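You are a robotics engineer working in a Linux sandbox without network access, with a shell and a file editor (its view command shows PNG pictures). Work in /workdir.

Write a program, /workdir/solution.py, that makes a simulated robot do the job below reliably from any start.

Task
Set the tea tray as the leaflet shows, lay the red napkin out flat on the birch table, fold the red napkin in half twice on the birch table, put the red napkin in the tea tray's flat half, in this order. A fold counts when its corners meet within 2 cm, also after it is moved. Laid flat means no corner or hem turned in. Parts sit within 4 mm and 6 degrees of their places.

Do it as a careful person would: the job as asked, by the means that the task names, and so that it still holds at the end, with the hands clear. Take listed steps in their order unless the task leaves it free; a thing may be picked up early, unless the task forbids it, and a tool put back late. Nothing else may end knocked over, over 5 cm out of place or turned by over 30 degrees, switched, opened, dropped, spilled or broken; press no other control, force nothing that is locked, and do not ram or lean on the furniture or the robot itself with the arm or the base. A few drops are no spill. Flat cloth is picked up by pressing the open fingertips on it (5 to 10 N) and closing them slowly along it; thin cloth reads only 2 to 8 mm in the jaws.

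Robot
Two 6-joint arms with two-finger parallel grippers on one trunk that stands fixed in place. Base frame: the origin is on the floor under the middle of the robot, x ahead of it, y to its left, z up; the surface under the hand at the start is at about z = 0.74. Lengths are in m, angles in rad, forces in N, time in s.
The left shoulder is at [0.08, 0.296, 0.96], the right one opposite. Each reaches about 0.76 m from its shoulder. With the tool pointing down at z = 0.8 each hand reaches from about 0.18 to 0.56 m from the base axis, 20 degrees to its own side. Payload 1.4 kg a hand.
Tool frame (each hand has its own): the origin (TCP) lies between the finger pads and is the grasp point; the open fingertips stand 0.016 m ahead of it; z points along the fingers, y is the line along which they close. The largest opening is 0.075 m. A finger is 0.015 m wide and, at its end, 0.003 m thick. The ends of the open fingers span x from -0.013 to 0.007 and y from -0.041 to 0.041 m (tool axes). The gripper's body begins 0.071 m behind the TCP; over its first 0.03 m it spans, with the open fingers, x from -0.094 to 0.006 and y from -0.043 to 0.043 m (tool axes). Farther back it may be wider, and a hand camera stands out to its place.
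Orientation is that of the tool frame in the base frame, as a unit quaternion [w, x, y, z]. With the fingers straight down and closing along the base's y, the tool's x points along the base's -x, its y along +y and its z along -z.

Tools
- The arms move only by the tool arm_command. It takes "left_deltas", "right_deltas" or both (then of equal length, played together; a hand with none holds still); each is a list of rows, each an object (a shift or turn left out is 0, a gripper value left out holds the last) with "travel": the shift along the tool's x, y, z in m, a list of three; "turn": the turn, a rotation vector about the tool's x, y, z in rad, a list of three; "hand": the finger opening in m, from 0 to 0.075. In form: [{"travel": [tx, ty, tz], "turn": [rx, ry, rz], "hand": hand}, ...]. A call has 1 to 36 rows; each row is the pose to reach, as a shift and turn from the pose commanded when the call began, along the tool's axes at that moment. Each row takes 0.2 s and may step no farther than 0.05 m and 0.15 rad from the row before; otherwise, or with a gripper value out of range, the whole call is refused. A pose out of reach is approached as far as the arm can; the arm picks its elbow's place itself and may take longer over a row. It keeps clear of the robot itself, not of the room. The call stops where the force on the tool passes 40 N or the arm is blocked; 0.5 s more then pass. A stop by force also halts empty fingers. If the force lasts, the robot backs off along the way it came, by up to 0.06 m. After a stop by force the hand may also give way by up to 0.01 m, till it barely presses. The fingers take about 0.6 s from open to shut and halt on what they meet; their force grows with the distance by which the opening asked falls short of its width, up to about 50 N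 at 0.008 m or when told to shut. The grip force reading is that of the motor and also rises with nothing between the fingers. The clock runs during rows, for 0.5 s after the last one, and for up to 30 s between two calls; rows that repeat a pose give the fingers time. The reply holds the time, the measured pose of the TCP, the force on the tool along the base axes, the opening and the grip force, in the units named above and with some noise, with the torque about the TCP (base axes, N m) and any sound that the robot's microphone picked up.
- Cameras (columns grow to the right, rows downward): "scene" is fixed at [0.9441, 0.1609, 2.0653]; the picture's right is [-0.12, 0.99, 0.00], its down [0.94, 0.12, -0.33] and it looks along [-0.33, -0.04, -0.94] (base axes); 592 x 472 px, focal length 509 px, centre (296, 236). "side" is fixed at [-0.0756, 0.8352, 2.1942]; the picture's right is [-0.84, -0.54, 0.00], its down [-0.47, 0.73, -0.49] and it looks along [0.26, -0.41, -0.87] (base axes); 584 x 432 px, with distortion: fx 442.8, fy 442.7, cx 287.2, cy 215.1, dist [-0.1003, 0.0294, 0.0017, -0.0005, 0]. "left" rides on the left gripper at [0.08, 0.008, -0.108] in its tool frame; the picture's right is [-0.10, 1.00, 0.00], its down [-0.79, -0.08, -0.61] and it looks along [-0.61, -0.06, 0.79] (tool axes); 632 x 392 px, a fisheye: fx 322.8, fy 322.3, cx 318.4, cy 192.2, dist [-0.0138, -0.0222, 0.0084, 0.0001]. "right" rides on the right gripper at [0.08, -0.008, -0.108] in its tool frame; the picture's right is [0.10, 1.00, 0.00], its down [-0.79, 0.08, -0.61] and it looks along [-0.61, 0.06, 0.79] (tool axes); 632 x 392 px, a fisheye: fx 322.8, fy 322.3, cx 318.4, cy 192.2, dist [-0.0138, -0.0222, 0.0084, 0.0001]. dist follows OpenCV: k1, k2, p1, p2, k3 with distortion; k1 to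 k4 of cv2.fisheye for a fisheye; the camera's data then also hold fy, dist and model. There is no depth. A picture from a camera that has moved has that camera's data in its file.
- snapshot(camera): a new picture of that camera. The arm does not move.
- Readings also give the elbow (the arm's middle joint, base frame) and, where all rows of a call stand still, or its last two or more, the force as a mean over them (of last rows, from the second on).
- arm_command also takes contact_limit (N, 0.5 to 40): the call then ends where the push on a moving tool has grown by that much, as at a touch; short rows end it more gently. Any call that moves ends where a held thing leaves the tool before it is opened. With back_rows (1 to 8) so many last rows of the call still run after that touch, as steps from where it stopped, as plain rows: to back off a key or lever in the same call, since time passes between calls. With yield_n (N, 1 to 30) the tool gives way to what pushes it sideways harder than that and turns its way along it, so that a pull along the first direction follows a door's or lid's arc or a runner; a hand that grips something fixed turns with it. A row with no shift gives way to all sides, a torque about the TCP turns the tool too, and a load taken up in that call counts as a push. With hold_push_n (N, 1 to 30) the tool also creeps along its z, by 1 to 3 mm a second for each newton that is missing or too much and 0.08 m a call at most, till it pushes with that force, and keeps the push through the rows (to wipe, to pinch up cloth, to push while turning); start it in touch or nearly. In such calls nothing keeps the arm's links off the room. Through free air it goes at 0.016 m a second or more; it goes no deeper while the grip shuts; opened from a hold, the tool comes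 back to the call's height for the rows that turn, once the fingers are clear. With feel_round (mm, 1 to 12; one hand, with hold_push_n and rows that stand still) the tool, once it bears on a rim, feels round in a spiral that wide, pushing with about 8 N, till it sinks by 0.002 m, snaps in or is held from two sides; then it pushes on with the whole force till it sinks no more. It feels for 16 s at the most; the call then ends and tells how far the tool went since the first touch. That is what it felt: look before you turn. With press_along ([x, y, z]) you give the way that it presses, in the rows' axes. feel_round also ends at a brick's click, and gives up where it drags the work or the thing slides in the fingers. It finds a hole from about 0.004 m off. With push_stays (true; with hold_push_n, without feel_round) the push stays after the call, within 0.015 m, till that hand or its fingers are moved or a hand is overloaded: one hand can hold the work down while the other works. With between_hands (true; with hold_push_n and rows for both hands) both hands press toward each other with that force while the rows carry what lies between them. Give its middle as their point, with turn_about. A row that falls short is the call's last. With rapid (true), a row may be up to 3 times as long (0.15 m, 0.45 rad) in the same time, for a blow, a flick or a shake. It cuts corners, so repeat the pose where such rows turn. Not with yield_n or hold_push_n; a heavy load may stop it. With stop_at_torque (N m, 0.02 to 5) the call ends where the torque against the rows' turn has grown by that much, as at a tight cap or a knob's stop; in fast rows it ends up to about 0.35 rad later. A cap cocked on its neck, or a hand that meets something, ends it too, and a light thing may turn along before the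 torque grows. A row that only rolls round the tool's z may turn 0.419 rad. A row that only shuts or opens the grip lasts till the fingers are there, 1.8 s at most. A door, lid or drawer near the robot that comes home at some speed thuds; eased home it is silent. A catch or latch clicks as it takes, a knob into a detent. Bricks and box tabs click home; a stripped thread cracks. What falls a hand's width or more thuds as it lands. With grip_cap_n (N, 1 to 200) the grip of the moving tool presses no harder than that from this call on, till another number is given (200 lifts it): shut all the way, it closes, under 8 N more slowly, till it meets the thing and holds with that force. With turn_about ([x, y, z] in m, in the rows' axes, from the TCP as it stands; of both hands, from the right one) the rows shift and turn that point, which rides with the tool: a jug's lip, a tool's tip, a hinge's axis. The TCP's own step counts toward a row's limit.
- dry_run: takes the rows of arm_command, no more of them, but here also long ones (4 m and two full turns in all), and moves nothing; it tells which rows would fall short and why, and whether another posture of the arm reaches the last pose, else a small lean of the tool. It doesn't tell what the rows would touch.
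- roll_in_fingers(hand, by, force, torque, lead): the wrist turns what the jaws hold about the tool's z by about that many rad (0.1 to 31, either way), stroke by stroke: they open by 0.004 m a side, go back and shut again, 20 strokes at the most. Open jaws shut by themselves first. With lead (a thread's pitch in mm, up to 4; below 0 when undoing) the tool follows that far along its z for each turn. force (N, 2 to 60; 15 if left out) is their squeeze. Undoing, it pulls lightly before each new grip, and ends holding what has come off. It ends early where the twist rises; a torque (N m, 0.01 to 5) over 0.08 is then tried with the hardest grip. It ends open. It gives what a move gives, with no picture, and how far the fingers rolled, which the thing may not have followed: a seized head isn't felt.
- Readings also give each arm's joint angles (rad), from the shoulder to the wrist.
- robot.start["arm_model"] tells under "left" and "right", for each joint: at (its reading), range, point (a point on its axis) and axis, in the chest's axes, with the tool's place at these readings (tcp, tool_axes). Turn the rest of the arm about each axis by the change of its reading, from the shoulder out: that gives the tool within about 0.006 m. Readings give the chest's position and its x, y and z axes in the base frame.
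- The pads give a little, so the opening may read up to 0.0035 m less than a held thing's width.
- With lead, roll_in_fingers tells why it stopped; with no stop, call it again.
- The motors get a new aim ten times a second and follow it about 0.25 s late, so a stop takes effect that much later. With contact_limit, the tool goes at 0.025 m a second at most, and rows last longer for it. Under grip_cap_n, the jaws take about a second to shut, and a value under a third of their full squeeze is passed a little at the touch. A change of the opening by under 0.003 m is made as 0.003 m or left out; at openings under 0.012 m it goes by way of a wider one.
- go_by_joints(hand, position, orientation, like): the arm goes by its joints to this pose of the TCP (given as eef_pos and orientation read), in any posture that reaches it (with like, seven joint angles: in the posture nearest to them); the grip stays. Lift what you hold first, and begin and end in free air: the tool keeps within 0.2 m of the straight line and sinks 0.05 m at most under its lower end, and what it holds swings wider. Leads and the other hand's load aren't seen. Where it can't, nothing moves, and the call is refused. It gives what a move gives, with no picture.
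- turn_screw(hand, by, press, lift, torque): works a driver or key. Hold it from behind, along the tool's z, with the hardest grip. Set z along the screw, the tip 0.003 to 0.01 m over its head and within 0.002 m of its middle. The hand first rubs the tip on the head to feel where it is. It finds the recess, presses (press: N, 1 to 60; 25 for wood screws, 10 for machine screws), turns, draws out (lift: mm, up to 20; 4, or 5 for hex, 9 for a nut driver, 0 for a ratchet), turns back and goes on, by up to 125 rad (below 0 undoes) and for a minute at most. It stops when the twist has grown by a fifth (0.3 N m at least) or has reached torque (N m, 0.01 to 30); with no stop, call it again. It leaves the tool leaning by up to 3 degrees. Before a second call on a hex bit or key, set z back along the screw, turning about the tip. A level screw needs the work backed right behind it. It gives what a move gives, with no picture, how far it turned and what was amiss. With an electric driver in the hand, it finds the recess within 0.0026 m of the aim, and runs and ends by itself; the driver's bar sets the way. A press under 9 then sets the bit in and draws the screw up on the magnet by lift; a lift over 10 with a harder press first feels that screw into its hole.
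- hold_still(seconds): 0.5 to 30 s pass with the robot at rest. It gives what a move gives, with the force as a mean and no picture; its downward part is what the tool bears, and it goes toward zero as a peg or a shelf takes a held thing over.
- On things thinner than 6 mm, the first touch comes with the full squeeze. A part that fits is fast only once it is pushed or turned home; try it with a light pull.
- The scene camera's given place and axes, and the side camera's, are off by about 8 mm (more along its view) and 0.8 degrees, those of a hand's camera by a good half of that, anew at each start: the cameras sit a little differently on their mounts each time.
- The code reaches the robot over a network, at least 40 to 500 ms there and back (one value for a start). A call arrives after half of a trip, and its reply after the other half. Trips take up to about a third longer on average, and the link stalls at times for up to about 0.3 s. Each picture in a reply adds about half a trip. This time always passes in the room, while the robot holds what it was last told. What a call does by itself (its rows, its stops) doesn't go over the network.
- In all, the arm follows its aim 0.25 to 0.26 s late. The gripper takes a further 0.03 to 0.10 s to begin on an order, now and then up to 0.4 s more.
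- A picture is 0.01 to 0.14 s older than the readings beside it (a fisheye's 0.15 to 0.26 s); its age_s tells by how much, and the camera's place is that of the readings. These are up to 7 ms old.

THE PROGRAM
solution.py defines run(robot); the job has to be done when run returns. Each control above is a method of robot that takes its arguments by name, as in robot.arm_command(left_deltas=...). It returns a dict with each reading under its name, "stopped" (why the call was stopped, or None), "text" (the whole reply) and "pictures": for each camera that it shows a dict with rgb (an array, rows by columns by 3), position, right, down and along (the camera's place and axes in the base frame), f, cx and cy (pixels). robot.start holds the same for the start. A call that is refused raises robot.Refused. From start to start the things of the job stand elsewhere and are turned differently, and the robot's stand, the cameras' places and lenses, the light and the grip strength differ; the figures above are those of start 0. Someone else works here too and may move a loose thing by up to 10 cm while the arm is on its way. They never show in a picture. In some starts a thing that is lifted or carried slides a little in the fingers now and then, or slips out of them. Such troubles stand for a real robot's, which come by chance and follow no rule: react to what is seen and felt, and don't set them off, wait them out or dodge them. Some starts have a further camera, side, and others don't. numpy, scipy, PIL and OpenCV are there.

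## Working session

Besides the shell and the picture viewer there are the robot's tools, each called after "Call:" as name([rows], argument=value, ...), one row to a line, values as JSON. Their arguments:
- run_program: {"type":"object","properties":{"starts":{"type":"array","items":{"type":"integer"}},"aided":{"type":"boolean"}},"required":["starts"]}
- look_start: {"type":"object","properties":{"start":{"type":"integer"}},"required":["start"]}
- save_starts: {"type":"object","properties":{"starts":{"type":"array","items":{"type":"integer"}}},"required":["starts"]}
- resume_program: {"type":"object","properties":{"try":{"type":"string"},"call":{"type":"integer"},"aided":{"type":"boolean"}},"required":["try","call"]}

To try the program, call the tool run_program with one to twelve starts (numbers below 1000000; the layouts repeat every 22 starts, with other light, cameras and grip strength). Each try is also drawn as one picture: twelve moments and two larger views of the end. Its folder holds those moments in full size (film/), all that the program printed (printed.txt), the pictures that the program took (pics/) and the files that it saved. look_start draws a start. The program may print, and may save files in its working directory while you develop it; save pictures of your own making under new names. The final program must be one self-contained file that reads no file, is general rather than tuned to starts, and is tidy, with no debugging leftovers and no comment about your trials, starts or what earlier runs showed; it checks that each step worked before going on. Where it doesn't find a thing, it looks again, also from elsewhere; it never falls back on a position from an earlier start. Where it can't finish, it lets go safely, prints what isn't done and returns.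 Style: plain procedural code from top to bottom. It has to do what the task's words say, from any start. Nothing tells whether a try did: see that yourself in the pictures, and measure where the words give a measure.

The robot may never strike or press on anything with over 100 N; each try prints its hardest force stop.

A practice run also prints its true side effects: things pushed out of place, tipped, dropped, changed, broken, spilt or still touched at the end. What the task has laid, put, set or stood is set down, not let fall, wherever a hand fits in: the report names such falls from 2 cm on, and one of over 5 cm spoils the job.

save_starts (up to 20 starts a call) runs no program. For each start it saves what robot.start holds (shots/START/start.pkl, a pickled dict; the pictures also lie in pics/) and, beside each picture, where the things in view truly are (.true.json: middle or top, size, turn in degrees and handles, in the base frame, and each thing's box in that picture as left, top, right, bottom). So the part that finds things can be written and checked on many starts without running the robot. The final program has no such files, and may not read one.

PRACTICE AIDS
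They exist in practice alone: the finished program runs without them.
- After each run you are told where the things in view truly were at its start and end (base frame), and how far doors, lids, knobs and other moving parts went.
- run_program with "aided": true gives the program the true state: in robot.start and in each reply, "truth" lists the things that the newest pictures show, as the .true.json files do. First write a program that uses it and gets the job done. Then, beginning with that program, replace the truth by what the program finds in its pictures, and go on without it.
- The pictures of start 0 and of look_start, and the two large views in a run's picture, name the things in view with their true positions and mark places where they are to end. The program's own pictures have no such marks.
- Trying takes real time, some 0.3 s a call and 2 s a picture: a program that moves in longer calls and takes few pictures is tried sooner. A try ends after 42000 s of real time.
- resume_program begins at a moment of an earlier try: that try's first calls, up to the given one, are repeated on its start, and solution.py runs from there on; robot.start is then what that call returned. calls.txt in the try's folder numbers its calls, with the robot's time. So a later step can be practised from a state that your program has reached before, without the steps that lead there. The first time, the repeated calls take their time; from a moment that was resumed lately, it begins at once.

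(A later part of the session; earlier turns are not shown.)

```bash
cd /workdir && wc -l src/*.py exp/*.py && ls
```

```text
  279 src/a_base.py
  272 src/b_vision.py
  250 src/c_room.py
  595 src/d_parts.py
   67 src/e_cloth.py
   80 exp/base.py
    4 exp/c1.py
   21 exp/c2.py
   22 exp/c3.py
   28 exp/cx.py
   20 exp/e1.py
   27 exp/e2.py
   31 exp/e3.py
   27 exp/e4.py
   38 exp/p1.py
    8 exp/p2.py
   10 exp/s1.py
 1779 total
ba.py
ba2.py
ba3.py
ba4.py
ba5.py
build.py
cams.pkl
corr.pkl
cs.py
dv.py
exp
fing.py
ims.pkl
kin.py
lib.py
lib_old.py
o1.txt
o2.txt
old_d_parts.py
pics
ps.py
runs
shots
solution.py
src
src_dev.py
start0
t1.py
t10.py
t11.py
t12.py
t13.py
t14.py
t15.py
t16.py
t17.py
t18.py
t19.py
t2.py
t20.py
t21.py
t22.py
t23.py
t24.py
t25.py
t26.py
t27.py
t3.py
t4.py
t5.py
t6.py
t7.py
t8.py
t9.py
tl.py
v
vis.py
```

```bash
cd /workdir && cat src/a_base.py
```

```text
"""Set the tea tray, lay the napkin flat, fold it twice and put it in the tray.

Poses are 4 x 4 matrices in the base frame; lengths are in metres and angles in radians.
The dict `w` holds all that the program knows about the robot and the room.
"""
import cv2
import numpy as np
from scipy.optimize import least_squares
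from scipy.spatial.transform import Rotation

HANDS = ("left", "right")
JOINTS = [0, 1, 3, 4, 5, 6]            # the readings list a seventh joint, which is rigid
TABLE_Z = 0.74
OPEN = 0.075
TIP = 0.016                            # the fingertips stand this far ahead of the TCP
UP = np.array([0.0, 0.0, 1.0])
DEG = np.pi / 180


# ---------------------------------------------------------------- geometry

def unit(v):
    v = np.asarray(v, float)
    return v / np.maximum(np.linalg.norm(v, axis=-1, keepdims=True), 1e-12)


def rot(v):
    """Rotation matrix of a rotation vector."""
    x, y, z = v
    angle = np.sqrt(x * x + y * y + z * z) + 1e-12
    k = np.array([[0, -z, y], [z, 0, -x], [-y, x, 0]]) / angle
    return np.eye(3) + np.sin(angle) * k + (1 - np.cos(angle)) * k @ k


def rotvec(matrix):
    return Rotation.from_matrix(matrix).as_rotvec()


def pose(position=(0, 0, 0), turn=np.eye(3)):
    matrix = np.eye(4)
    matrix[:3, :3], matrix[:3, 3] = turn, position
    return matrix


def small_motion(x):
    return pose(x[:3], rot(x[3:6]))


def on_table(place):
    """Pose of a thing that lies on the table at (x, y, yaw)."""
    return pose((place[0], place[1], TABLE_Z), rot((0, 0, place[2])))


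def inverse(matrix):
    return pose(-matrix[:3, :3].T @ matrix[:3, 3], matrix[:3, :3].T)


def apply(matrix, points):
    return np.asarray(points, float) @ matrix[:3, :3].T + matrix[:3, 3]


def shifted(matrix, by):
    return pose(matrix[:3, 3] + by, matrix[:3, :3])


def tool(azimuth, lean):
    """Tool axes: level fingers that point down, leaned by `lean` toward `azimuth`."""
    return rot((0, 0, azimuth)) @ rot((0, -lean, 0)) @ np.diag([-1.0, 1.0, -1.0])


def between(a, b, share):
    turn = rot(share * rotvec(b[:3, :3] @ a[:3, :3].T))
    return pose(a[:3, 3] + share * (b[:3, 3] - a[:3, 3]), turn @ a[:3, :3])


def apart(a, b):
    """Distance and angle between two poses."""
    return np.linalg.norm(a[:3, 3] - b[:3, 3]), np.linalg.norm(rotvec(a[:3, :3] @ b[:3, :3].T))


# ---------------------------------------------------------------- the arms' kinematics

def forward(arm, q):
    """Tool pose and the joints' places for joint angles q."""
    turn, shift, places = np.eye(3), np.zeros(3), []
    for point, axis, angle in zip(arm["points"], arm["axes"], q - arm["at"]):
        places.append(turn @ point + shift)
        step = rot(turn @ axis * angle)
        turn, shift = step @ turn, step @ (shift - places[-1]) + places[-1]
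    return pose(shift, turn) @ arm["tool"], np.array(places)


def make_arm(start, hand):
    """Link lengths and joint directions, from the model that the robot gives of itself."""
    model, chest = start["arm_model"][hand], np.array(start["chest position"])
    arm = {"points": np.array(model["point"])[JOINTS] + chest, "axes": unit(np.array(model["axis"])[JOINTS]),
           "at": np.array(model["at"])[JOINTS], "range": np.array(model["range"])[JOINTS],
           "tool": pose(model["tcp"] + chest, Rotation.from_matrix(np.transpose(model["tool_axes"])).as_matrix())}
    square = np.array([0, 0, np.pi / 2, 0, np.pi / 2, 0])
    tip, places = forward(arm, square)
    axes = [rotvec(forward(arm, square + step)[0][:3, :3] @ tip[:3, :3].T) for step in np.eye(6)]
    wrist = np.array([places[4, 0], places[0, 1], places[5, 2]])
    fore = places[3] - places[2]
    arm.update(base=places[0], shoulder=places[1] - places[0], upper=places[2, 2] - places[1, 2],
               fore=np.hypot(fore[0], fore[2]), crank=np.arctan2(fore[2], fore[0]), link=wrist[0] - places[3, 0],
               wrist=apply(inverse(tip), wrist), signs=np.sign([axes[0][2], axes[4][2], axes[5][0]]))
    return arm


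def solve_joints(arm, target):
    """Joint angles for a tool pose, or for each of many. Out of reach, the elbow's bend comes out below zero."""
    wrist = np.moveaxis(target[..., :3, :3] @ arm["wrist"] + target[..., :3, 3] - arm["base"], -1, 0)
    swing = np.arctan2(wrist[1], wrist[0])
    x, y, z = np.moveaxis(target[..., :3, 1:3], (-2, -1), (0, 1))
    x, y = np.cos(swing) * x + np.sin(swing) * y, np.cos(swing) * y - np.sin(swing) * x
    pitch, yaw = np.arctan2(-z[1], x[1]), np.arcsin(np.clip(y[1], -1, 1))
    roll = np.arctan2(np.sin(pitch) * x[0] + np.cos(pitch) * z[0],
                      np.cos(yaw) * y[0] - np.sin(yaw) * (np.cos(pitch) * x[0] - np.sin(pitch) * z[0]))
    out = np.hypot(wrist[0], wrist[1]) - arm["shoulder"][0] - arm["link"] * np.cos(pitch)
    high = wrist[2] - arm["shoulder"][2] + arm["link"] * np.sin(pitch)
    cosine = (out ** 2 + high ** 2 - arm["upper"] ** 2 - arm["fore"] ** 2) / (2 * arm["upper"] * arm["fore"])
    bend = np.arccos(np.clip(cosine, -1, 1))
    lift = np.arctan2(out, high) - np.arctan2(arm["fore"] * np.sin(bend), arm["upper"] + arm["fore"] * np.cos(bend))
    elbow = bend + arm["crank"]
    return np.stack([arm["signs"][0] * swing, lift, elbow - np.maximum(cosine - 1, 0), pitch - lift - elbow + np.pi / 2,
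                     np.pi / 2 + arm["signs"][1] * yaw, arm["signs"][2] * roll], -1)


# Per arm: joint offsets (6), sag of the three lifting joints (3), the base's seat (6), the camera's seat (6).
ARM_SIGMA = np.r_[[0.05] * 6, [0.04] * 3, [0.006] * 3, [0.012] * 3, 0.0035, 0.0035, 0.006, [0.006] * 3]


def base_seat(arm, errors):
    return pose(arm["base"]) @ small_motion(errors[9:15]) @ pose(-arm["base"])


def correction(arm, errors, q):
    """The motion that takes the tool from where it is read to where it is."""
    read, places = forward(arm, q)
    levers = np.linalg.norm(apply(read, (-0.04, 0, -0.15))[:2] - places[1:4, :2], axis=1) - (0.3, 0.3, 0.06)
    offsets = errors[:6] + np.r_[0, errors[6:9] * levers * 3, 0, 0]
    return base_seat(arm, errors) @ forward(arm, q + offsets)[0] @ inverse(read)


def best_correction(w, hand, q):
    """The same, with what the hand's last picture added."""
    return w["local"][hand] @ correction(w["arms"][hand], w["errors"][hand], q)


def as_read(w, hand, target):
    """The pose that the arm will read when its tool truly is at `target`."""
    read = target
    for _ in range(3):
        read = inverse(best_correction(w, hand, solve_joints(w["arms"][hand], read))) @ target
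    return read


def joint_room(w, hand, target):
    """How far the arm is from being stretched out and its joints from their ends (below 0: out of reach)."""
    arm, errors = w["arms"][hand], w["errors"][hand]
    q = solve_joints(arm, inverse(base_seat(arm, errors)) @ target)
    bend = q[..., 2] - arm["crank"] - max(errors[2], 0)
    ends = np.minimum(q - errors[:6] - arm["range"][:, 0], arm["range"][:, 1] - q + errors[:6]).min(-1)
    return np.minimum(ends, 0.98 - np.cos(np.maximum(bend, 0)) + np.minimum(bend, 0))


def joints_now(w, hand):
    return np.array(w["reading"][hand + "_joint angles"])[JOINTS]


def read_pose(w, hand):
    s, x, y, z = w["reading"][hand + "_orientation"]
    return pose(w["reading"][hand + "_eef_pos"], Rotation.from_quat([x, y, z, s]).as_matrix())


def hand_pose(w, hand):
    return best_correction(w, hand, joints_now(w, hand)) @ read_pose(w, hand)


def opening(w, hand):
    return w["reading"][hand + "_width"]


# ---------------------------------------------------------------- moving

def play(w, paths, grips=None, **options):
    """Run rows of tool poses, one list per hand; `grips` holds an opening, or one per row. True if all ran."""
    count = max(len(path) for path in paths.values())
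    for first in range(0, count, 36):
        rows = {}
        for hand, path in paths.items():
            rows[hand + "_deltas"] = []
            origin = inverse(w["commanded"][hand])
            for index in range(first, min(first + 36, count)):
                w["commanded"][hand] = as_read(w, hand, path[min(index, len(path) - 1)])
                step = origin @ w["commanded"][hand]
                row = {"travel": step[:3, 3].tolist(), "turn": rotvec(step[:3, :3]).tolist()}
                if grips and hand in grips:
                    row["hand"] = float(np.clip(np.broadcast_to(grips[hand], count)[index], 0, OPEN))
                rows[hand + "_deltas"].append(row)
        w["reading"] = w["robot"].arm_command(**rows, **options)
        cut_short = bool(w["reading"]["stopped"]) or "out of reach" in w["reading"]["text"]
        if cut_short or "hold_push_n" in options:
            for hand in paths:
                w["commanded"][hand] = read_pose(w, hand)
        if cut_short:
            return False
    return True


def aim(w, hand):
    """Where the tool has been told to be."""
    commanded = w["commanded"][hand]
    return best_correction(w, hand, solve_joints(w["arms"][hand], commanded)) @ commanded


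def rows_along(routes, speed):
    """Rows that lead each hand through its list of poses, in step, with a soft start and end."""
    legs = [max(max(apart(a, b)[0] / speed, apart(a, b)[1] / min(0.6, 5 * speed)) for a, b in pairs) + 1e-6
            for pairs in zip(*[zip(route, route[1:]) for route in routes.values()])]
    marks = np.r_[0, np.cumsum(legs)]
    count = int(np.ceil(marks[-1] / 0.2))
    pace = np.r_[0.5, np.ones(count - 1), 0.5] if count > 1 else np.ones(1)
    steps = np.interp(np.cumsum(pace) / pace.sum() * marks[-1], marks, np.arange(len(marks)))
    legs = np.minimum(steps.astype(int), len(legs) - 1)
    return {hand: [between(route[leg], route[leg + 1], step - leg) for step, leg in zip(steps, legs)]
            for hand, route in routes.items()}


def move_hands(w, routes, speed=0.2, grips=None, rest=0, **options):
    """Move one or both hands through their lists of poses."""
    paths = rows_along({hand: [aim(w, hand)] + list(route) for hand, route in routes.items()}, speed)
    return play(w, {hand: path + path[-1:] * rest for hand, path in paths.items()}, grips, **options)


def move(w, hand, *route, speed=0.2, grip=None, rest=0, **options):
    return move_hands(w, {hand: route}, speed, None if grip is None else {hand: grip}, rest, **options)


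def come_to_rest(w):
    """Wait till the soft joints have stopped creeping."""
    for _ in range(5):
        before = [read_pose(w, hand) for hand in HANDS]
        w["reading"] = w["robot"].hold_still(seconds=0.5)
        if max(apart(a, read_pose(w, hand))[0] for a, hand in zip(before, HANDS)) < 0.0003:
            break


def sink_to(w, hand, target, **options):
    """Go down to a pose and rest there. Friction leaves the joints off their aim, by the same amount after each
    such descent, so from here on the reading is taken for the aim."""
    done = move(w, hand, target, speed=0.04, **options)
    come_to_rest(w)
    w["commanded"][hand] = read_pose(w, hand)
    print("    sunk", np.round((hand_pose(w, hand)[:3, 3] - target[:3, 3]) * 1000, 1))  #DBG
    return done


def come_down(w, hand, target, grip=None):
    """Reach a pose in free air from above, with every joint coming from the same side as the last time."""
    aside = 0.008 * unit(np.cross(UP, target[:3, 3] - w["arms"][hand]["base"]))
    move(w, hand, shifted(target, 0.012 * UP + aside), shifted(target, 0.012 * UP), speed=0.06, grip=grip)
    return sink_to(w, hand, target)


def set_grip(w, hand, width, rows=2, **options):
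    return play(w, {hand: [aim(w, hand)] * rows}, {hand: width}, **options)


def make_world(robot):
    w = {"robot": robot, "reading": robot.start, "arms": {hand: make_arm(robot.start, hand) for hand in HANDS},
         "errors": {hand: np.zeros(len(ARM_SIGMA)) for hand in HANDS},
         "local": {hand: np.eye(4) for hand in HANDS}, "parts": {}, "set": [], "held": {},
         "fixed": [name for name in robot.start["pictures"] if name not in HANDS]}
    w["errors"].update({name: np.zeros(6) for name in w["fixed"]})
    w["commanded"] = {hand: read_pose(w, hand) for hand in HANDS}
    w["mounts"] = {hand: inverse(read_pose(w, hand)) @ stated_pose(robot.start["pictures"][hand]) for hand in HANDS}
    return w
```

```bash
cd /workdir && cat src/b_vision.py
```

```text
# ---------------------------------------------------------------- cameras

def stated_pose(picture):
    axes = np.transpose([picture["right"], picture["down"], picture["along"]])
    return pose(picture["position"], Rotation.from_matrix(axes).as_matrix())


def take(w, name):
    """A new picture, with its lens and what is needed to work out where it was taken from."""
    picture = w["robot"].snapshot(camera=name)["pictures"][name]
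    view = {"name": name, "rgb": picture["rgb"].astype(np.float32), "stated": stated_pose(picture),
            "focal": np.array([picture["f"], picture.get("fy", picture["f"])]),
            "centre": np.array([picture["cx"], picture["cy"]]) - 0.5,
            "dist": picture.get("dist"), "fisheye": picture.get("model") == "fisheye", "blurred": {},
            "joints": {hand: joints_now(w, hand) for hand in HANDS},
            "openings": {hand: opening(w, hand) for hand in HANDS}}
    view["pose"] = camera_pose(w, view, w["errors"][name])
    view["free"] = free_area(w, view)
    return view


def camera_pose(w, view, errors):
    name = view["name"]
    if name in HANDS:
        return correction(w["arms"][name], errors, view["joints"][name]) @ view["stated"] @ small_motion(errors[15:])
    return view["stated"] @ small_motion(errors)


def lens(view, local):
    """Pixels of points that are given in the camera's own axes."""
    x, y, z = local[..., 0], local[..., 1], local[..., 2]
    k = view["dist"]
    if view["fisheye"]:
        radius = np.hypot(x, y) + 1e-12
        angle = np.arctan2(radius, z)
        a2 = np.minimum(angle * angle, 2.2)
        scale = angle * (1 + a2 * (k[0] + a2 * (k[1] + a2 * (k[2] + a2 * k[3])))) / radius
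        x, y = x * scale, y * scale
    else:
        x, y = x / np.maximum(z, 0.01), y / np.maximum(z, 0.01)
        if k is not None:
            r2 = np.minimum(x * x + y * y, 1.5)
            scale = 1 + r2 * (k[0] + r2 * (k[1] + r2 * k[4]))
            x, y = (x * scale + 2 * k[2] * x * y + k[3] * (r2 + 2 * x * x),
                    y * scale + 2 * k[3] * x * y + k[2] * (r2 + 2 * y * y))
    return np.stack([x, y], -1) * view["focal"] + view["centre"]


def project(view, points, camera=None):
    return lens(view, apply(inverse(view["pose"] if camera is None else camera), points))


def sample(image, pixels):
    """Image values at any array of pixels; zero outside the picture."""
    shape = pixels.shape[:-1]
    flat = np.clip(pixels.reshape(-1, 2), -9, 9999).astype(np.float32)
    grid = np.vstack([flat, np.zeros((1000 - len(flat) % 1000, 2), np.float32)]).reshape(-1, 1000, 2)
    values = cv2.remap(image, grid, None, cv2.INTER_LINEAR)
    return values.reshape((-1,) + image.shape[2:])[:len(flat)].reshape(shape + image.shape[2:])


def box_corners(xs, ys, zs):
    return np.array([(x, y, z) for x in xs for y in ys for z in zs], float)


def hand_solids(width):
    """Convex pieces of the gripper in the tool frame: two fingers, the body, the camera on its stalk."""
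    fingers = [np.vstack([box_corners((-0.006, 0.007), (inner, inner + side * 0.003), (TIP,)),
                          box_corners((-0.032, 0.007), (inner, inner + side * 0.009), (-0.02,)),
                          box_corners((-0.088, 0.007), (inner, inner + side * 0.027), (-0.062,))])
               for side, inner in ((-1, -width / 2), (1, width / 2))]
    pieces = [finger[part] for finger in fingers for part in (slice(0, 8), slice(4, 12))]
    return pieces + [box_corners((-0.094, 0.008), (-0.05, 0.05), (-0.062, -0.1))]


def paint_out(mask, view, camera, points):
    """Clear from a mask the picture of a convex solid."""
    shares = np.linspace(0, 1, 6)[:, None, None, None]
    local = apply(inverse(camera), (points[:, None] * shares + points[None] * (1 - shares)).reshape(-1, 3))
    local = local[local[:, 2] > 0.005]
    if len(local):
        cv2.fillConvexPoly(mask, cv2.convexHull(np.clip(lens(view, local), -3000, 3000).astype(np.int32)), 0)


def free_area(w, view, fingers=True):
    """1 where the picture shows the room, 0 where the robot or the lens's rim is in the way."""
    mask = np.ones(view["rgb"].shape[:2], np.uint8)
    if view["fisheye"]:
        rows, columns = np.indices(mask.shape)
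        mask[np.hypot(columns - view["centre"][0], rows - view["centre"][1]) > view["focal"][0]] = 0
    for hand in HANDS:
        tip, places = forward(w["arms"][hand], view["joints"][hand] + w["errors"][hand][:6])
        if hand == view["name"]:
            for solid in hand_solids(view["openings"][hand])[0 if fingers else -1:]:
                paint_out(mask, view, w["mounts"][hand] @ small_motion(w["errors"][hand][15:]), solid)
            continue
        stalk = box_corners((0.0, 0.105), (-0.022, 0.022), (-0.1, -0.135))
        for solid in hand_solids(view["openings"][hand]) + [stalk]:
            paint_out(mask, view, view["pose"], apply(tip, solid))
        ball = 0.05 * unit(box_corners((-1, 0, 1), (-1, 0, 1), (-1, 0, 1)))[::2]
        chain = np.vstack([places[1:], apply(tip, (-0.044, 0, -0.1))])
        for a, b in zip(chain, chain[1:]):
            paint_out(mask, view, view["pose"], np.vstack([a + ball, b + ball]))
    margin = 9 if view["name"] in HANDS else 5
    return cv2.erode(mask, np.ones((margin, margin), np.uint8), borderValue=0).astype(np.float32)


# ---------------------------------------------------------------- fitting outlines to pictures
# An outline is an array with one row per point: place (3), direction of the edge (3), outward
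# direction (3), and the colour step that is expected on going outward (3; zeros for any step).

GAMMA = 2.2                                # a lens blurs light, so edges are placed in light, not in pixel values
ANY = (0, 0, 0)
BRIGHTER = np.array([0.5, 0.5, 0.0])


def outline_of(points, along, outward, step):
    return np.hstack([np.broadcast_to(np.asarray(a, float), np.shape(points)) for a in (points, along, outward, step)])


def edge(a, b, outward, step, count=24):
    return outline_of(np.linspace(a, b, count), unit(np.subtract(b, a)), outward, step)


def spokes(count):
    angles = np.arange(count) * 2 * np.pi / count
    return np.stack([np.cos(angles), np.sin(angles), 0 * angles], 1)


def ring(centre, radius, step, count=40):
    outward = spokes(count)
    return outline_of(centre + radius * outward, outward[:, [1, 0, 2]] * (-1, 1, 0), outward, step)


def placed(matrix, outline):
    turn = matrix[:3, :3].T
    return np.hstack([apply(matrix, outline[:, :3]), outline[:, 3:6] @ turn, outline[:, 6:9] @ turn, outline[:, 9:]])


def in_picture(view, camera, outline):
    """Pixels of an outline, and its outward normals in the picture."""
    points = outline[:, :3]
    pixels, ahead, outside = project(view, [points, points + 1e-4 * outline[:, 3:6], points + 1e-4 * outline[:, 6:9]],
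                                     camera)
    normals = unit((ahead - pixels)[:, ::-1] * (1, -1))
    return pixels, normals * np.where(np.sum((outside - pixels) * normals, 1) < 0, -1, 1)[:, None]


def hidden(points, eye, drums):
    """Which points are hidden from the eye by drums, each given as (pose, radius, foot, top)."""
    covered = np.zeros(len(points), bool)
    for frame, radius, foot, top in drums:
        start = apply(inverse(frame), points)
        ray = apply(inverse(frame), eye) - start + 1e-9
        square, dot = np.sum(ray[:, :2] ** 2, 1), np.sum(start[:, :2] * ray[:, :2], 1)
        root = np.sqrt(np.maximum(dot ** 2 - square * (np.sum(start[:, :2] ** 2, 1) - (radius - 0.0002) ** 2), 0))
        levels = np.sort((np.array([[foot + 0.0002], [top - 0.0002]]) - start[:, 2]) / ray[:, 2], 0)
        covered |= (np.maximum(np.maximum((-dot - root) / square, levels[0]), 0)
                    < np.minimum(np.minimum((-dot + root) / square, levels[1]), 1))
    return covered


def step_strength(steps, expected):
    """How well colour steps (points, ..., 3) agree with the steps expected at those points."""
    expected = expected.reshape((len(expected),) + (1,) * (steps.ndim - 2) + (3,))
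    return np.where(expected.any(-1), np.sum(steps * expected, -1), np.linalg.norm(steps, axis=-1) / 1.7)


def find_edges(image, pixels, normals, expected, reach):
    """Offsets along the normals to the best edges within `reach` pixels, and the edges' strengths."""
    offsets = np.arange(-reach - 1.5, reach + 1.51, 0.5)
    line = pixels[:, None] + offsets[None, :, None] * normals[:, None]
    sideways = (normals[:, ::-1] * (1, -1))[:, None]
    light = (sample(image, np.array([line - sideways, line, line + sideways])) ** GAMMA).mean(0) + 100
    profile = light * light.mean(1, keepdims=True) ** (1 / GAMMA - 1) / GAMMA
    strength, offsets = step_strength(profile[:, 4:] - profile[:, :-4], expected), offsets[3:-3]
    before, here, after = strength[:, :-2], strength[:, 1:-1], strength[:, 2:]
    merit = np.where((here >= before) & (here > after), np.sqrt(np.maximum(here, 0)), 0)
    best = np.arange(len(pixels)), np.argmax(merit * np.exp(-0.5 * (offsets / (0.8 * reach)) ** 2), 1)
    bend = np.minimum(before[best] - 2 * here[best] + after[best], -1e-6)
    fine = np.clip(0.25 * (before[best] - after[best]) / bend, -0.25, 0.25)
    return offsets[best[1]] + fine, merit[best] ** 2


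def fit(x, sigma, models, reaches, expected=None):
    """Adjust parameters x until outlines lie on the edges in their pictures.

    Each model is (view, indices of the parameters it uses, function of x that gives the camera's pose, the
    outline and the drums that may hide it). Returns x, its covariance, and for each model which points
    were looked for and which of them were found.
    """
    expected = x if expected is None else expected
    for reach in reaches:
        systems = []
        for view, used, model in models:
            camera, outline, drums = model(x)
            pixels, normals = in_picture(view, camera, outline)
            seen = ~hidden(outline[:, :3], camera[:3, 3], drums) & (sample(view["free"], pixels) > 0.99)
            offsets, strengths = find_edges(view["rgb"], pixels, normals, outline[:, 9:], reach)
            slopes = np.zeros((len(pixels), len(x)))
            for index in used:
                camera, outline, _ = model(x + 1e-6 * (np.arange(len(x)) == index))
                slopes[:, index] = np.sum((project(view, outline[:, :3], camera) - pixels) * normals, 1) / 1e-6
            systems.append((slopes, offsets, seen * np.clip((strengths - 3) / 12, 0, 1), seen))
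        slopes, offsets, weights, _ = (np.concatenate(part) for part in zip(*systems))
        change = np.zeros(len(x))
        for spread in (0.7, 0.45, 0.3, 0.2, 0.2):
            trust = weights / (1 + ((offsets - slopes @ change) / (spread * reach)) ** 2) ** 2
            normal = slopes.T @ (slopes * trust[:, None]) + np.diag(sigma ** -2.0)
            change = np.linalg.solve(normal, slopes.T @ (offsets * trust) + (expected - x) / sigma ** 2)
        x = x + change
    found = [(seen, (weights > 0.25) & (np.abs(offsets - slopes @ change) < 0.9))
             for slopes, offsets, weights, seen in systems]
    return x, np.linalg.inv(normal), found


def agreement(found):
    """The share of the points looked for that were found, and their number."""
    hits = sum(int(good.sum()) for _, good in found)
    return hits / max(1, sum(int(seen.sum()) for seen, _ in found)), hits


def match_scores(view, outline, candidates, blur, camera=None):
    """How well an outline fits at each set of candidate points (candidates, points, 3)."""
    camera = view["pose"] if camera is None else camera
    if blur not in view["blurred"]:
        view["blurred"][blur] = np.log(cv2.GaussianBlur(view["rgb"], (0, 0), blur) + 20)
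    normals = 1.3 * blur * in_picture(view, camera, outline)[1]
    pixels = project(view, candidates, camera)
    steps = sample(view["blurred"][blur], pixels + normals) - sample(view["blurred"][blur], pixels - normals)
    strength = np.clip(step_strength(steps.swapaxes(0, 1), outline[:, 9:]).T, -0.1, 0.25)
    free = cv2.erode(view["free"], np.ones((int(2 * blur) + 1,) * 2, np.uint8), borderValue=0)
    return np.sum(strength * sample(free, pixels), 1)


def edge_maps(view, reach):
    """For twelve directions: how near each pixel is to an edge that faces that way (1: on it, 0: out of reach)."""
    if "edges" not in view:
        image = cv2.GaussianBlur(16 * np.sqrt(view["rgb"] + 4), (0, 0), 1.3)
        slopes = np.array([cv2.Sobel(image, -1, 1, 0), cv2.Sobel(image, -1, 0, 1)])
        dx, dy = np.take_along_axis(slopes, np.hypot(*slopes).argmax(-1)[None, :, :, None], -1)[..., 0]
        edges, facing = cv2.Canny(np.int16(dx), np.int16(dy), 9, 18, L2gradient=True) > 0, np.arctan2(dy, dx)
        view["edges"] = np.array([cv2.distanceTransform(np.uint8(~edges | (np.abs(np.sin(facing - angle)) > 0.28)), cv2.DIST_L2, 3)
                                  for angle in np.arange(12) * np.pi / 12])
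    return np.maximum(1 - view["edges"] / reach, 0) * view["free"]


def grid(*ranges):
    """All combinations of values from -limit to limit, for ranges given as (limit, step)."""
    axes = [np.arange(-round(limit / step), round(limit / step) + 1) * step for limit, step in ranges]
    return np.stack(np.meshgrid(*axes, indexing="ij"), -1).reshape(-1, len(ranges))


def top_view(view, image, xs, ys, height=0.0):
    """An image of a view redrawn on a level plane; rows run along xs and columns along ys."""
    x, y = np.meshgrid(xs, ys, indexing="ij")
    return sample(image, project(view, np.stack([x, y, np.full_like(x, TABLE_Z + height)], -1)))



def chroma(rgb):
    """Redness and blueness, whatever the brightness."""
    logs = np.log(rgb + 10)
    return logs[..., [0, 2]] - logs[..., 1:2]


def tints(w, view):
    """A picture's colours beside that of the table top."""
    if "tints" not in view:
        view["tints"] = chroma(cv2.GaussianBlur(view["rgb"], (0, 0), 0.8)) - w["table tint"][view["name"]]
    return view["tints"]
```

```bash
cd /workdir && cat src/c_room.py
```

```text
# ---------------------------------------------------------------- table, drying board and tray

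TABLE = np.array([0.4, 0.6])             # half sizes
BOARD = np.array([0.039, 0.2495])
TRAY = np.array([0.1094, 0.1854])
BOARD_TOP = 0.008
TRAY_FLOOR, TRAY_INSERT, TRAY_RIM = 0.005, 0.0143, 0.021
TRAY_INSIDE = np.array([0.104, 0.1798])
INSERT_EDGE = 0.0266                       # the flat half lies to the right of this line
RECESSES = {"mint tea tin": (0.0525, 0.1408, 0.0254), "sugar pot": (0.0524, 0.0613, 0.0224),
            "tea cup": (-0.0521, 0.1048, 0.0294)}
FURNITURE = ("table", "board", "tray")


def box_outline(half, height, eye, step, counts, inset):
    """The silhouette of a flat box: its foot on the sides that face the eye, its top on the others."""
    edges = []
    for axis in (0, 1):
        for side in (-1, 1):
            outward, along = side * np.eye(3)[axis], np.eye(3)[1 - axis] * (half[1 - axis] - inset)
            middle = outward * half[axis] + UP * (0 if side * eye[axis] > half[axis] else height)
            edges.append(edge(middle - along, middle + along, outward, step, counts[axis]))
    return np.vstack(edges)


def furniture_outline(name, eye):
    """The outline of the table, board or tray in its own frame, for an eye given in that frame."""
    if name == "table":
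        return box_outline(TABLE, 0, eye, -BRIGHTER, (50, 30), 0.02)
    if name == "board":
        return box_outline(BOARD, BOARD_TOP, eye, (0.3, 0.0, -1.0), (36, 8), 0.008)
    edges = [ring((x, y, TRAY_INSERT), radius, BRIGHTER) for x, y, radius in RECESSES.values()]
    edges.append(edge((-0.09, INSERT_EDGE, TRAY_INSERT), (0.09, INSERT_EDGE, TRAY_INSERT), (0, 1, 0), BRIGHTER))
    for side in (-1, 1):
        x, z = side * TRAY_INSIDE[0], TRAY_RIM if side * eye[0] > TRAY_INSIDE[0] else TRAY_INSERT
        edges.append(edge((x, 0.035, z), (x, 0.165, z), (-side, 0, 0), BRIGHTER, 16))
    y, z = TRAY_INSIDE[1], TRAY_RIM if eye[1] > TRAY_INSIDE[1] else TRAY_INSERT
    edges.append(edge((-0.09, y, z), (0.09, y, z), (0, -1, 0), BRIGHTER, 16))
    return np.vstack(edges + [box_outline(TRAY, TRAY_RIM, eye, BRIGHTER, (24, 14), 0.015)])


def room_outline(places, camera, names=FURNITURE):
    frames = {name: on_table(places[name]) for name in names}
    return np.vstack([placed(frame, furniture_outline(name, apply(inverse(frame), camera[:3, 3])))
                      for name, frame in frames.items()])


def search_furniture(view, name, around, ranges, blur):
    """The best place (x, y, yaw) of the table, board or tray in a picture, among those round a given one."""
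    best = (-np.inf, None)
    shifts = grid(*ranges[:2])
    for (yaw,) in grid(ranges[2]):
        place = np.add(around, (0, 0, yaw))
        outline = room_outline({name: place}, view["pose"], [name])[::2]
        scores = match_scores(view, outline, outline[:, :3] + np.c_[shifts, 0 * shifts[:, 0]][:, None], blur)
        if scores.max() > best[0]:
            best = (scores.max(), place + np.r_[shifts[scores.argmax()], 0])
    return best[1]


def fit_furniture(view, name, place):
    """Refine the place of the table, board or tray in one picture; also tells how well it fits."""
    def model(x):
        return view["pose"], room_outline({name: x}, view["pose"], [name]), []

    place, _, found = fit(place, np.array([0.02, 0.02, 0.1]), [(view, range(3), model)], (5, 4, 3, 2, 2))
    return place, agreement(found)[0]


def find_furniture(w, view, name):
    """Look for the table, board or tray anywhere before the robot."""
    if name == "table":
        around, ranges = (0.65, 0.0, 0), ((0.3, 0.012), (0.4, 0.012), (9 * DEG, 1.5 * DEG))
    else:
        around = w["places"]["table"] + (-0.15, 0, 0)
        ranges = ((0.24, 0.008), (0.4, 0.008), (36 * DEG if name == "tray" else 12 * DEG, 3 * DEG))
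    place = search_furniture(view, name, around, ranges, 2.0)
    place = search_furniture(view, name, place, ((0.012, 0.003), (0.012, 0.003), (3 * DEG, DEG)), 1.0)
    return fit_furniture(view, name, place)


# ---------------------------------------------------------------- calibration

def finger_outline(width):
    """The fingertips as their own camera sees them, in the tool frame."""
    back = np.linspace(0.05, 1, 14)
    z, edges = TIP - 0.036 * back, []
    for side in (-1, 1):
        outer = np.c_[0.007 + 0 * z, side * (width / 2 + 0.0014 + 0.0046 * back + 0.0027 * back ** 2), z]
        inner = np.c_[-0.0056 - 0.0262 * back, side * width / 2 + 0 * z, z]
        end = np.array([0.0047, side * (width / 2 + 0.001), TIP])
        edges += [outline_of(outer, unit(np.gradient(outer, axis=0)), (0, side, 0), BRIGHTER),
                  outline_of(inner, unit(np.gradient(inner, axis=0)), (0, -side, 0), BRIGHTER),
                  edge(end - (0, 0.0004, 0), end + (0, 0.0004, 0), (0.8, 0, 0.6), BRIGHTER, 4)]
    return np.vstack(edges)


def finger_view(w, hand, views):
    """The mean of a hand's pictures, in which only its fingers stay sharp; sets the camera's seat by them."""
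    view = dict(views[0], rgb=np.mean([v["rgb"] for v in views], 0), free=np.ones_like(views[0]["free"]), blurred={})
    outline, mount = finger_outline(view["openings"][hand]), w["mounts"][hand]
    shifts = grid((0.012, 0.001), (0.012, 0.001), (0.018, 0.002))
    scores = match_scores(view, outline, outline[:, :3] - (shifts @ mount[:3, :3].T)[:, None], 1.5, mount)
    w["errors"][hand][15:] = np.r_[shifts[scores.argmax()], 0, 0, 0]
    return view


def rough_turn(w, view):
    """The turn of a hand camera about its own place that best lays the room's outline on the picture."""
    camera = view["pose"]
    for limit, step, blur in ((9 * DEG, 1.5 * DEG, 5.0), (1.5 * DEG, 0.5 * DEG, 2.0)):
        outline = room_outline(w["places"], camera)[::2]
        turns = Rotation.from_rotvec(grid((limit, step), (limit, step), (limit, step))).as_matrix()
        candidates = (outline[:, :3] - camera[:3, 3]) @ turns + camera[:3, 3]
        best = turns[match_scores(view, outline, candidates, blur, camera).argmax()]
        camera = pose(camera[:3, 3], best @ camera[:3, :3])
    return camera


def adjust(w, views, fingers, reaches):
    """Fit the arms' and cameras' errors and the furniture's places to all pictures at once."""
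    blocks = {name: (w["places"][name], w["places"][name], np.array([0.05, 0.05, 0.1])) for name in FURNITURE}
    for name, errors in w["errors"].items():
        sigma = ARM_SIGMA if name in HANDS else np.r_[0.008, 0.008, 0.016, [0.014] * 3]
        blocks[name] = (errors, 0 * errors, sigma)
    ends = np.cumsum([len(block[0]) for block in blocks.values()])
    where = {name: np.arange(end - len(blocks[name][0]), end) for name, end in zip(blocks, ends)}

    def room_model(view):
        def model(x):
            camera = camera_pose(w, view, x[where[view["name"]]])
            return camera, room_outline({name: x[where[name]] for name in FURNITURE}, camera), []
        return view, np.r_[np.arange(9), where[view["name"]]], model

    def finger_model(view):
        hand = view["name"]
        outline = np.tile(finger_outline(view["openings"][hand]), (3, 1))
        return view, where[hand][15:], lambda x: (w["mounts"][hand] @ small_motion(x[where[hand][15:]]), outline, [])

    x, expected, sigma = (np.concatenate(part) for part in zip(*blocks.values()))
    models = [room_model(view) for view in views] + [finger_model(view) for view in fingers]
    x, _, found = fit(x, sigma, models, reaches, expected)
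    w["places"].update({name: x[where[name]] for name in FURNITURE})
    w["errors"].update({name: x[where[name]] for name in w["errors"]})
    for view in views:
        view["pose"] = camera_pose(w, view, w["errors"][view["name"]])
        view["free"] = free_area(w, view)
    return found


def first_errors(w, hand, views):
    """Start an arm's errors from the camera poses that its pictures suggest one by one."""
    seen = []
    for view in views:
        view["free"] = free_area(w, view)
        start = rough_turn(w, view)

        def model(x):
            return start @ small_motion(x), room_outline(w["places"], start), []

        x, covariance, found = fit(np.zeros(6), np.r_[[0.02] * 3, [0.05] * 3], [(view, range(6), model)],
                                   (12, 9, 7, 5, 4, 3, 2))
        if agreement(found)[0] > 0.45:
            seen.append((view, start @ small_motion(x), np.sqrt(np.diag(covariance)) + np.r_[[0.005] * 3, [0.01] * 3]))
    free = np.arange(15)

    def misfit(x):
        errors = np.r_[x, w["errors"][hand][15:]]
        gaps = [(inverse(camera) @ camera_pose(w, view, errors), sigma) for view, camera, sigma in seen]
        return np.concatenate([x / ARM_SIGMA[free]] + [np.r_[gap[:3, 3], rotvec(gap[:3, :3])] / s for gap, s in gaps])

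    w["errors"][hand][free] = least_squares(misfit, np.zeros(15), x_scale=ARM_SIGMA[free], loss="soft_l1").x


def table_tint(w, views):
    """The colour that one camera gives the table top."""
    spots = grid((0.36, 0.02), (0.56, 0.02), (0, 1))
    spots = apply(on_table(w["places"]["table"]), spots[spots[:, 0] < 0])
    seen = [(view, project(view, spots)) for view in views]
    colours = [sample(view["rgb"], pixels)[sample(view["free"], pixels) > 0.99] for view, pixels in seen]
    return np.median(chroma(np.vstack(colours)), 0).astype(np.float32)


def reachable_look(w, hand, position, azimuth, lean):
    """A pose to look from: the one asked for, leaned farther out and drawn in as the arm needs."""
    position = np.array(position, float)
    for _ in range(12):
        for extra in (0, 5 * DEG, 10 * DEG, 15 * DEG):
            target = pose(position, tool(azimuth, lean + extra))
            if joint_room(w, hand, target) > 0.08:
                return target
        position[:2] -= 0.02 * unit(position[:2] - w["arms"][hand]["base"][:2])
    return target


def park(w, hands=HANDS):
    """Take hands up and out to their own sides."""
    routes = {}
    for hand in hands:
        side, here = 1 if hand == "left" else -1, aim(w, hand)
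        high = shifted(here, UP * max(0, 0.92 - here[2, 3]))
        routes[hand] = [high, pose((0.22, side * 0.46, 1.0), tool(side * 45 * DEG, 0))]
    move_hands(w, routes, grips={hand: OPEN for hand in hands}, rest=1)


def calibration_poses(w):
    board, tray, table = (w["places"][name] for name in ("board", "tray", "table"))
    near, right = table[0] - TABLE[0], table[1] - TABLE[1]
    looks = {"left": [(board[0] - 0.065, board[1] + 0.17, 0.96, 15, -10), (board[0] - 0.065, board[1], 0.97, 0, -10),
                      (board[0] - 0.065, board[1] - 0.19, 0.96, -15, -10), (near + 0.15, board[1] - 0.25, 0.92, -60, 15),
                      (tray[0] - 0.08, tray[1] - 0.06, 0.9, 30, 10), (tray[0] - 0.02, tray[1] + 0.12, 0.88, 15, 30),
                      (tray[0] - 0.08, tray[1] + 0.22, 0.92, -35, 10)],
             "right": [(near + 0.1, board[1] - 0.35, 0.95, 60, 0), (near + 0.2, board[1] - 0.36, 0.89, 70, 25),
                       (near + 0.1, board[1] - 0.42, 0.92, 15, -10), (near + 0.04, right + 0.16, 0.95, -40, -15),
                       (near + 0.2, right + 0.25, 0.9, 80, 15), (near + 0.03, right + 0.25, 0.98, 30, -10)]}
    return {hand: [reachable_look(w, hand, look[:3], look[3] * DEG, look[4] * DEG) for look in looks[hand]]
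            for hand in HANDS}


def calibrate(w):
    """Find the furniture, and learn from it how the cameras and the arms differ from their readings."""
    park(w)
    for _ in range(3):
        fixed = [take(w, name) for name in w["fixed"]]
        w["places"] = {}
        for name in FURNITURE:
            w["places"][name], share = find_furniture(w, fixed[0], name)
            print(name, w["places"][name], share)  #DBG
        views, fingers = {}, []
        for hand, targets in calibration_poses(w).items():
            views[hand] = []
            for target in targets:
                move(w, hand, target, grip=OPEN, rest=2)
                views[hand].append(take(w, hand))
            park(w, [hand])
            fingers.append(finger_view(w, hand, views[hand]))
            first_errors(w, hand, views[hand])
        everything = fixed[:1] + views["left"] + views["right"]
        for view in everything:
            view["pose"] = camera_pose(w, view, w["errors"][view["name"]])
        found = adjust(w, everything, fingers, (12, 9, 7, 5, 4, 3, 2, 2))
        shares = [agreement([one])[0] for one in found]
        print("calibration", np.round(shares, 2), w["places"], w["errors"])  #DBG
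        if np.mean(shares) > 0.6 and min(shares[-2:]) > 0.5:
            views[fixed[0]["name"]] = fixed[:1]
            w["table tint"] = {name: table_tint(w, views[name]) for name in views}
            return views["left"][:3] + fixed[:1]
    raise RuntimeError("the table, the drying board and the tray could not be made out")
```

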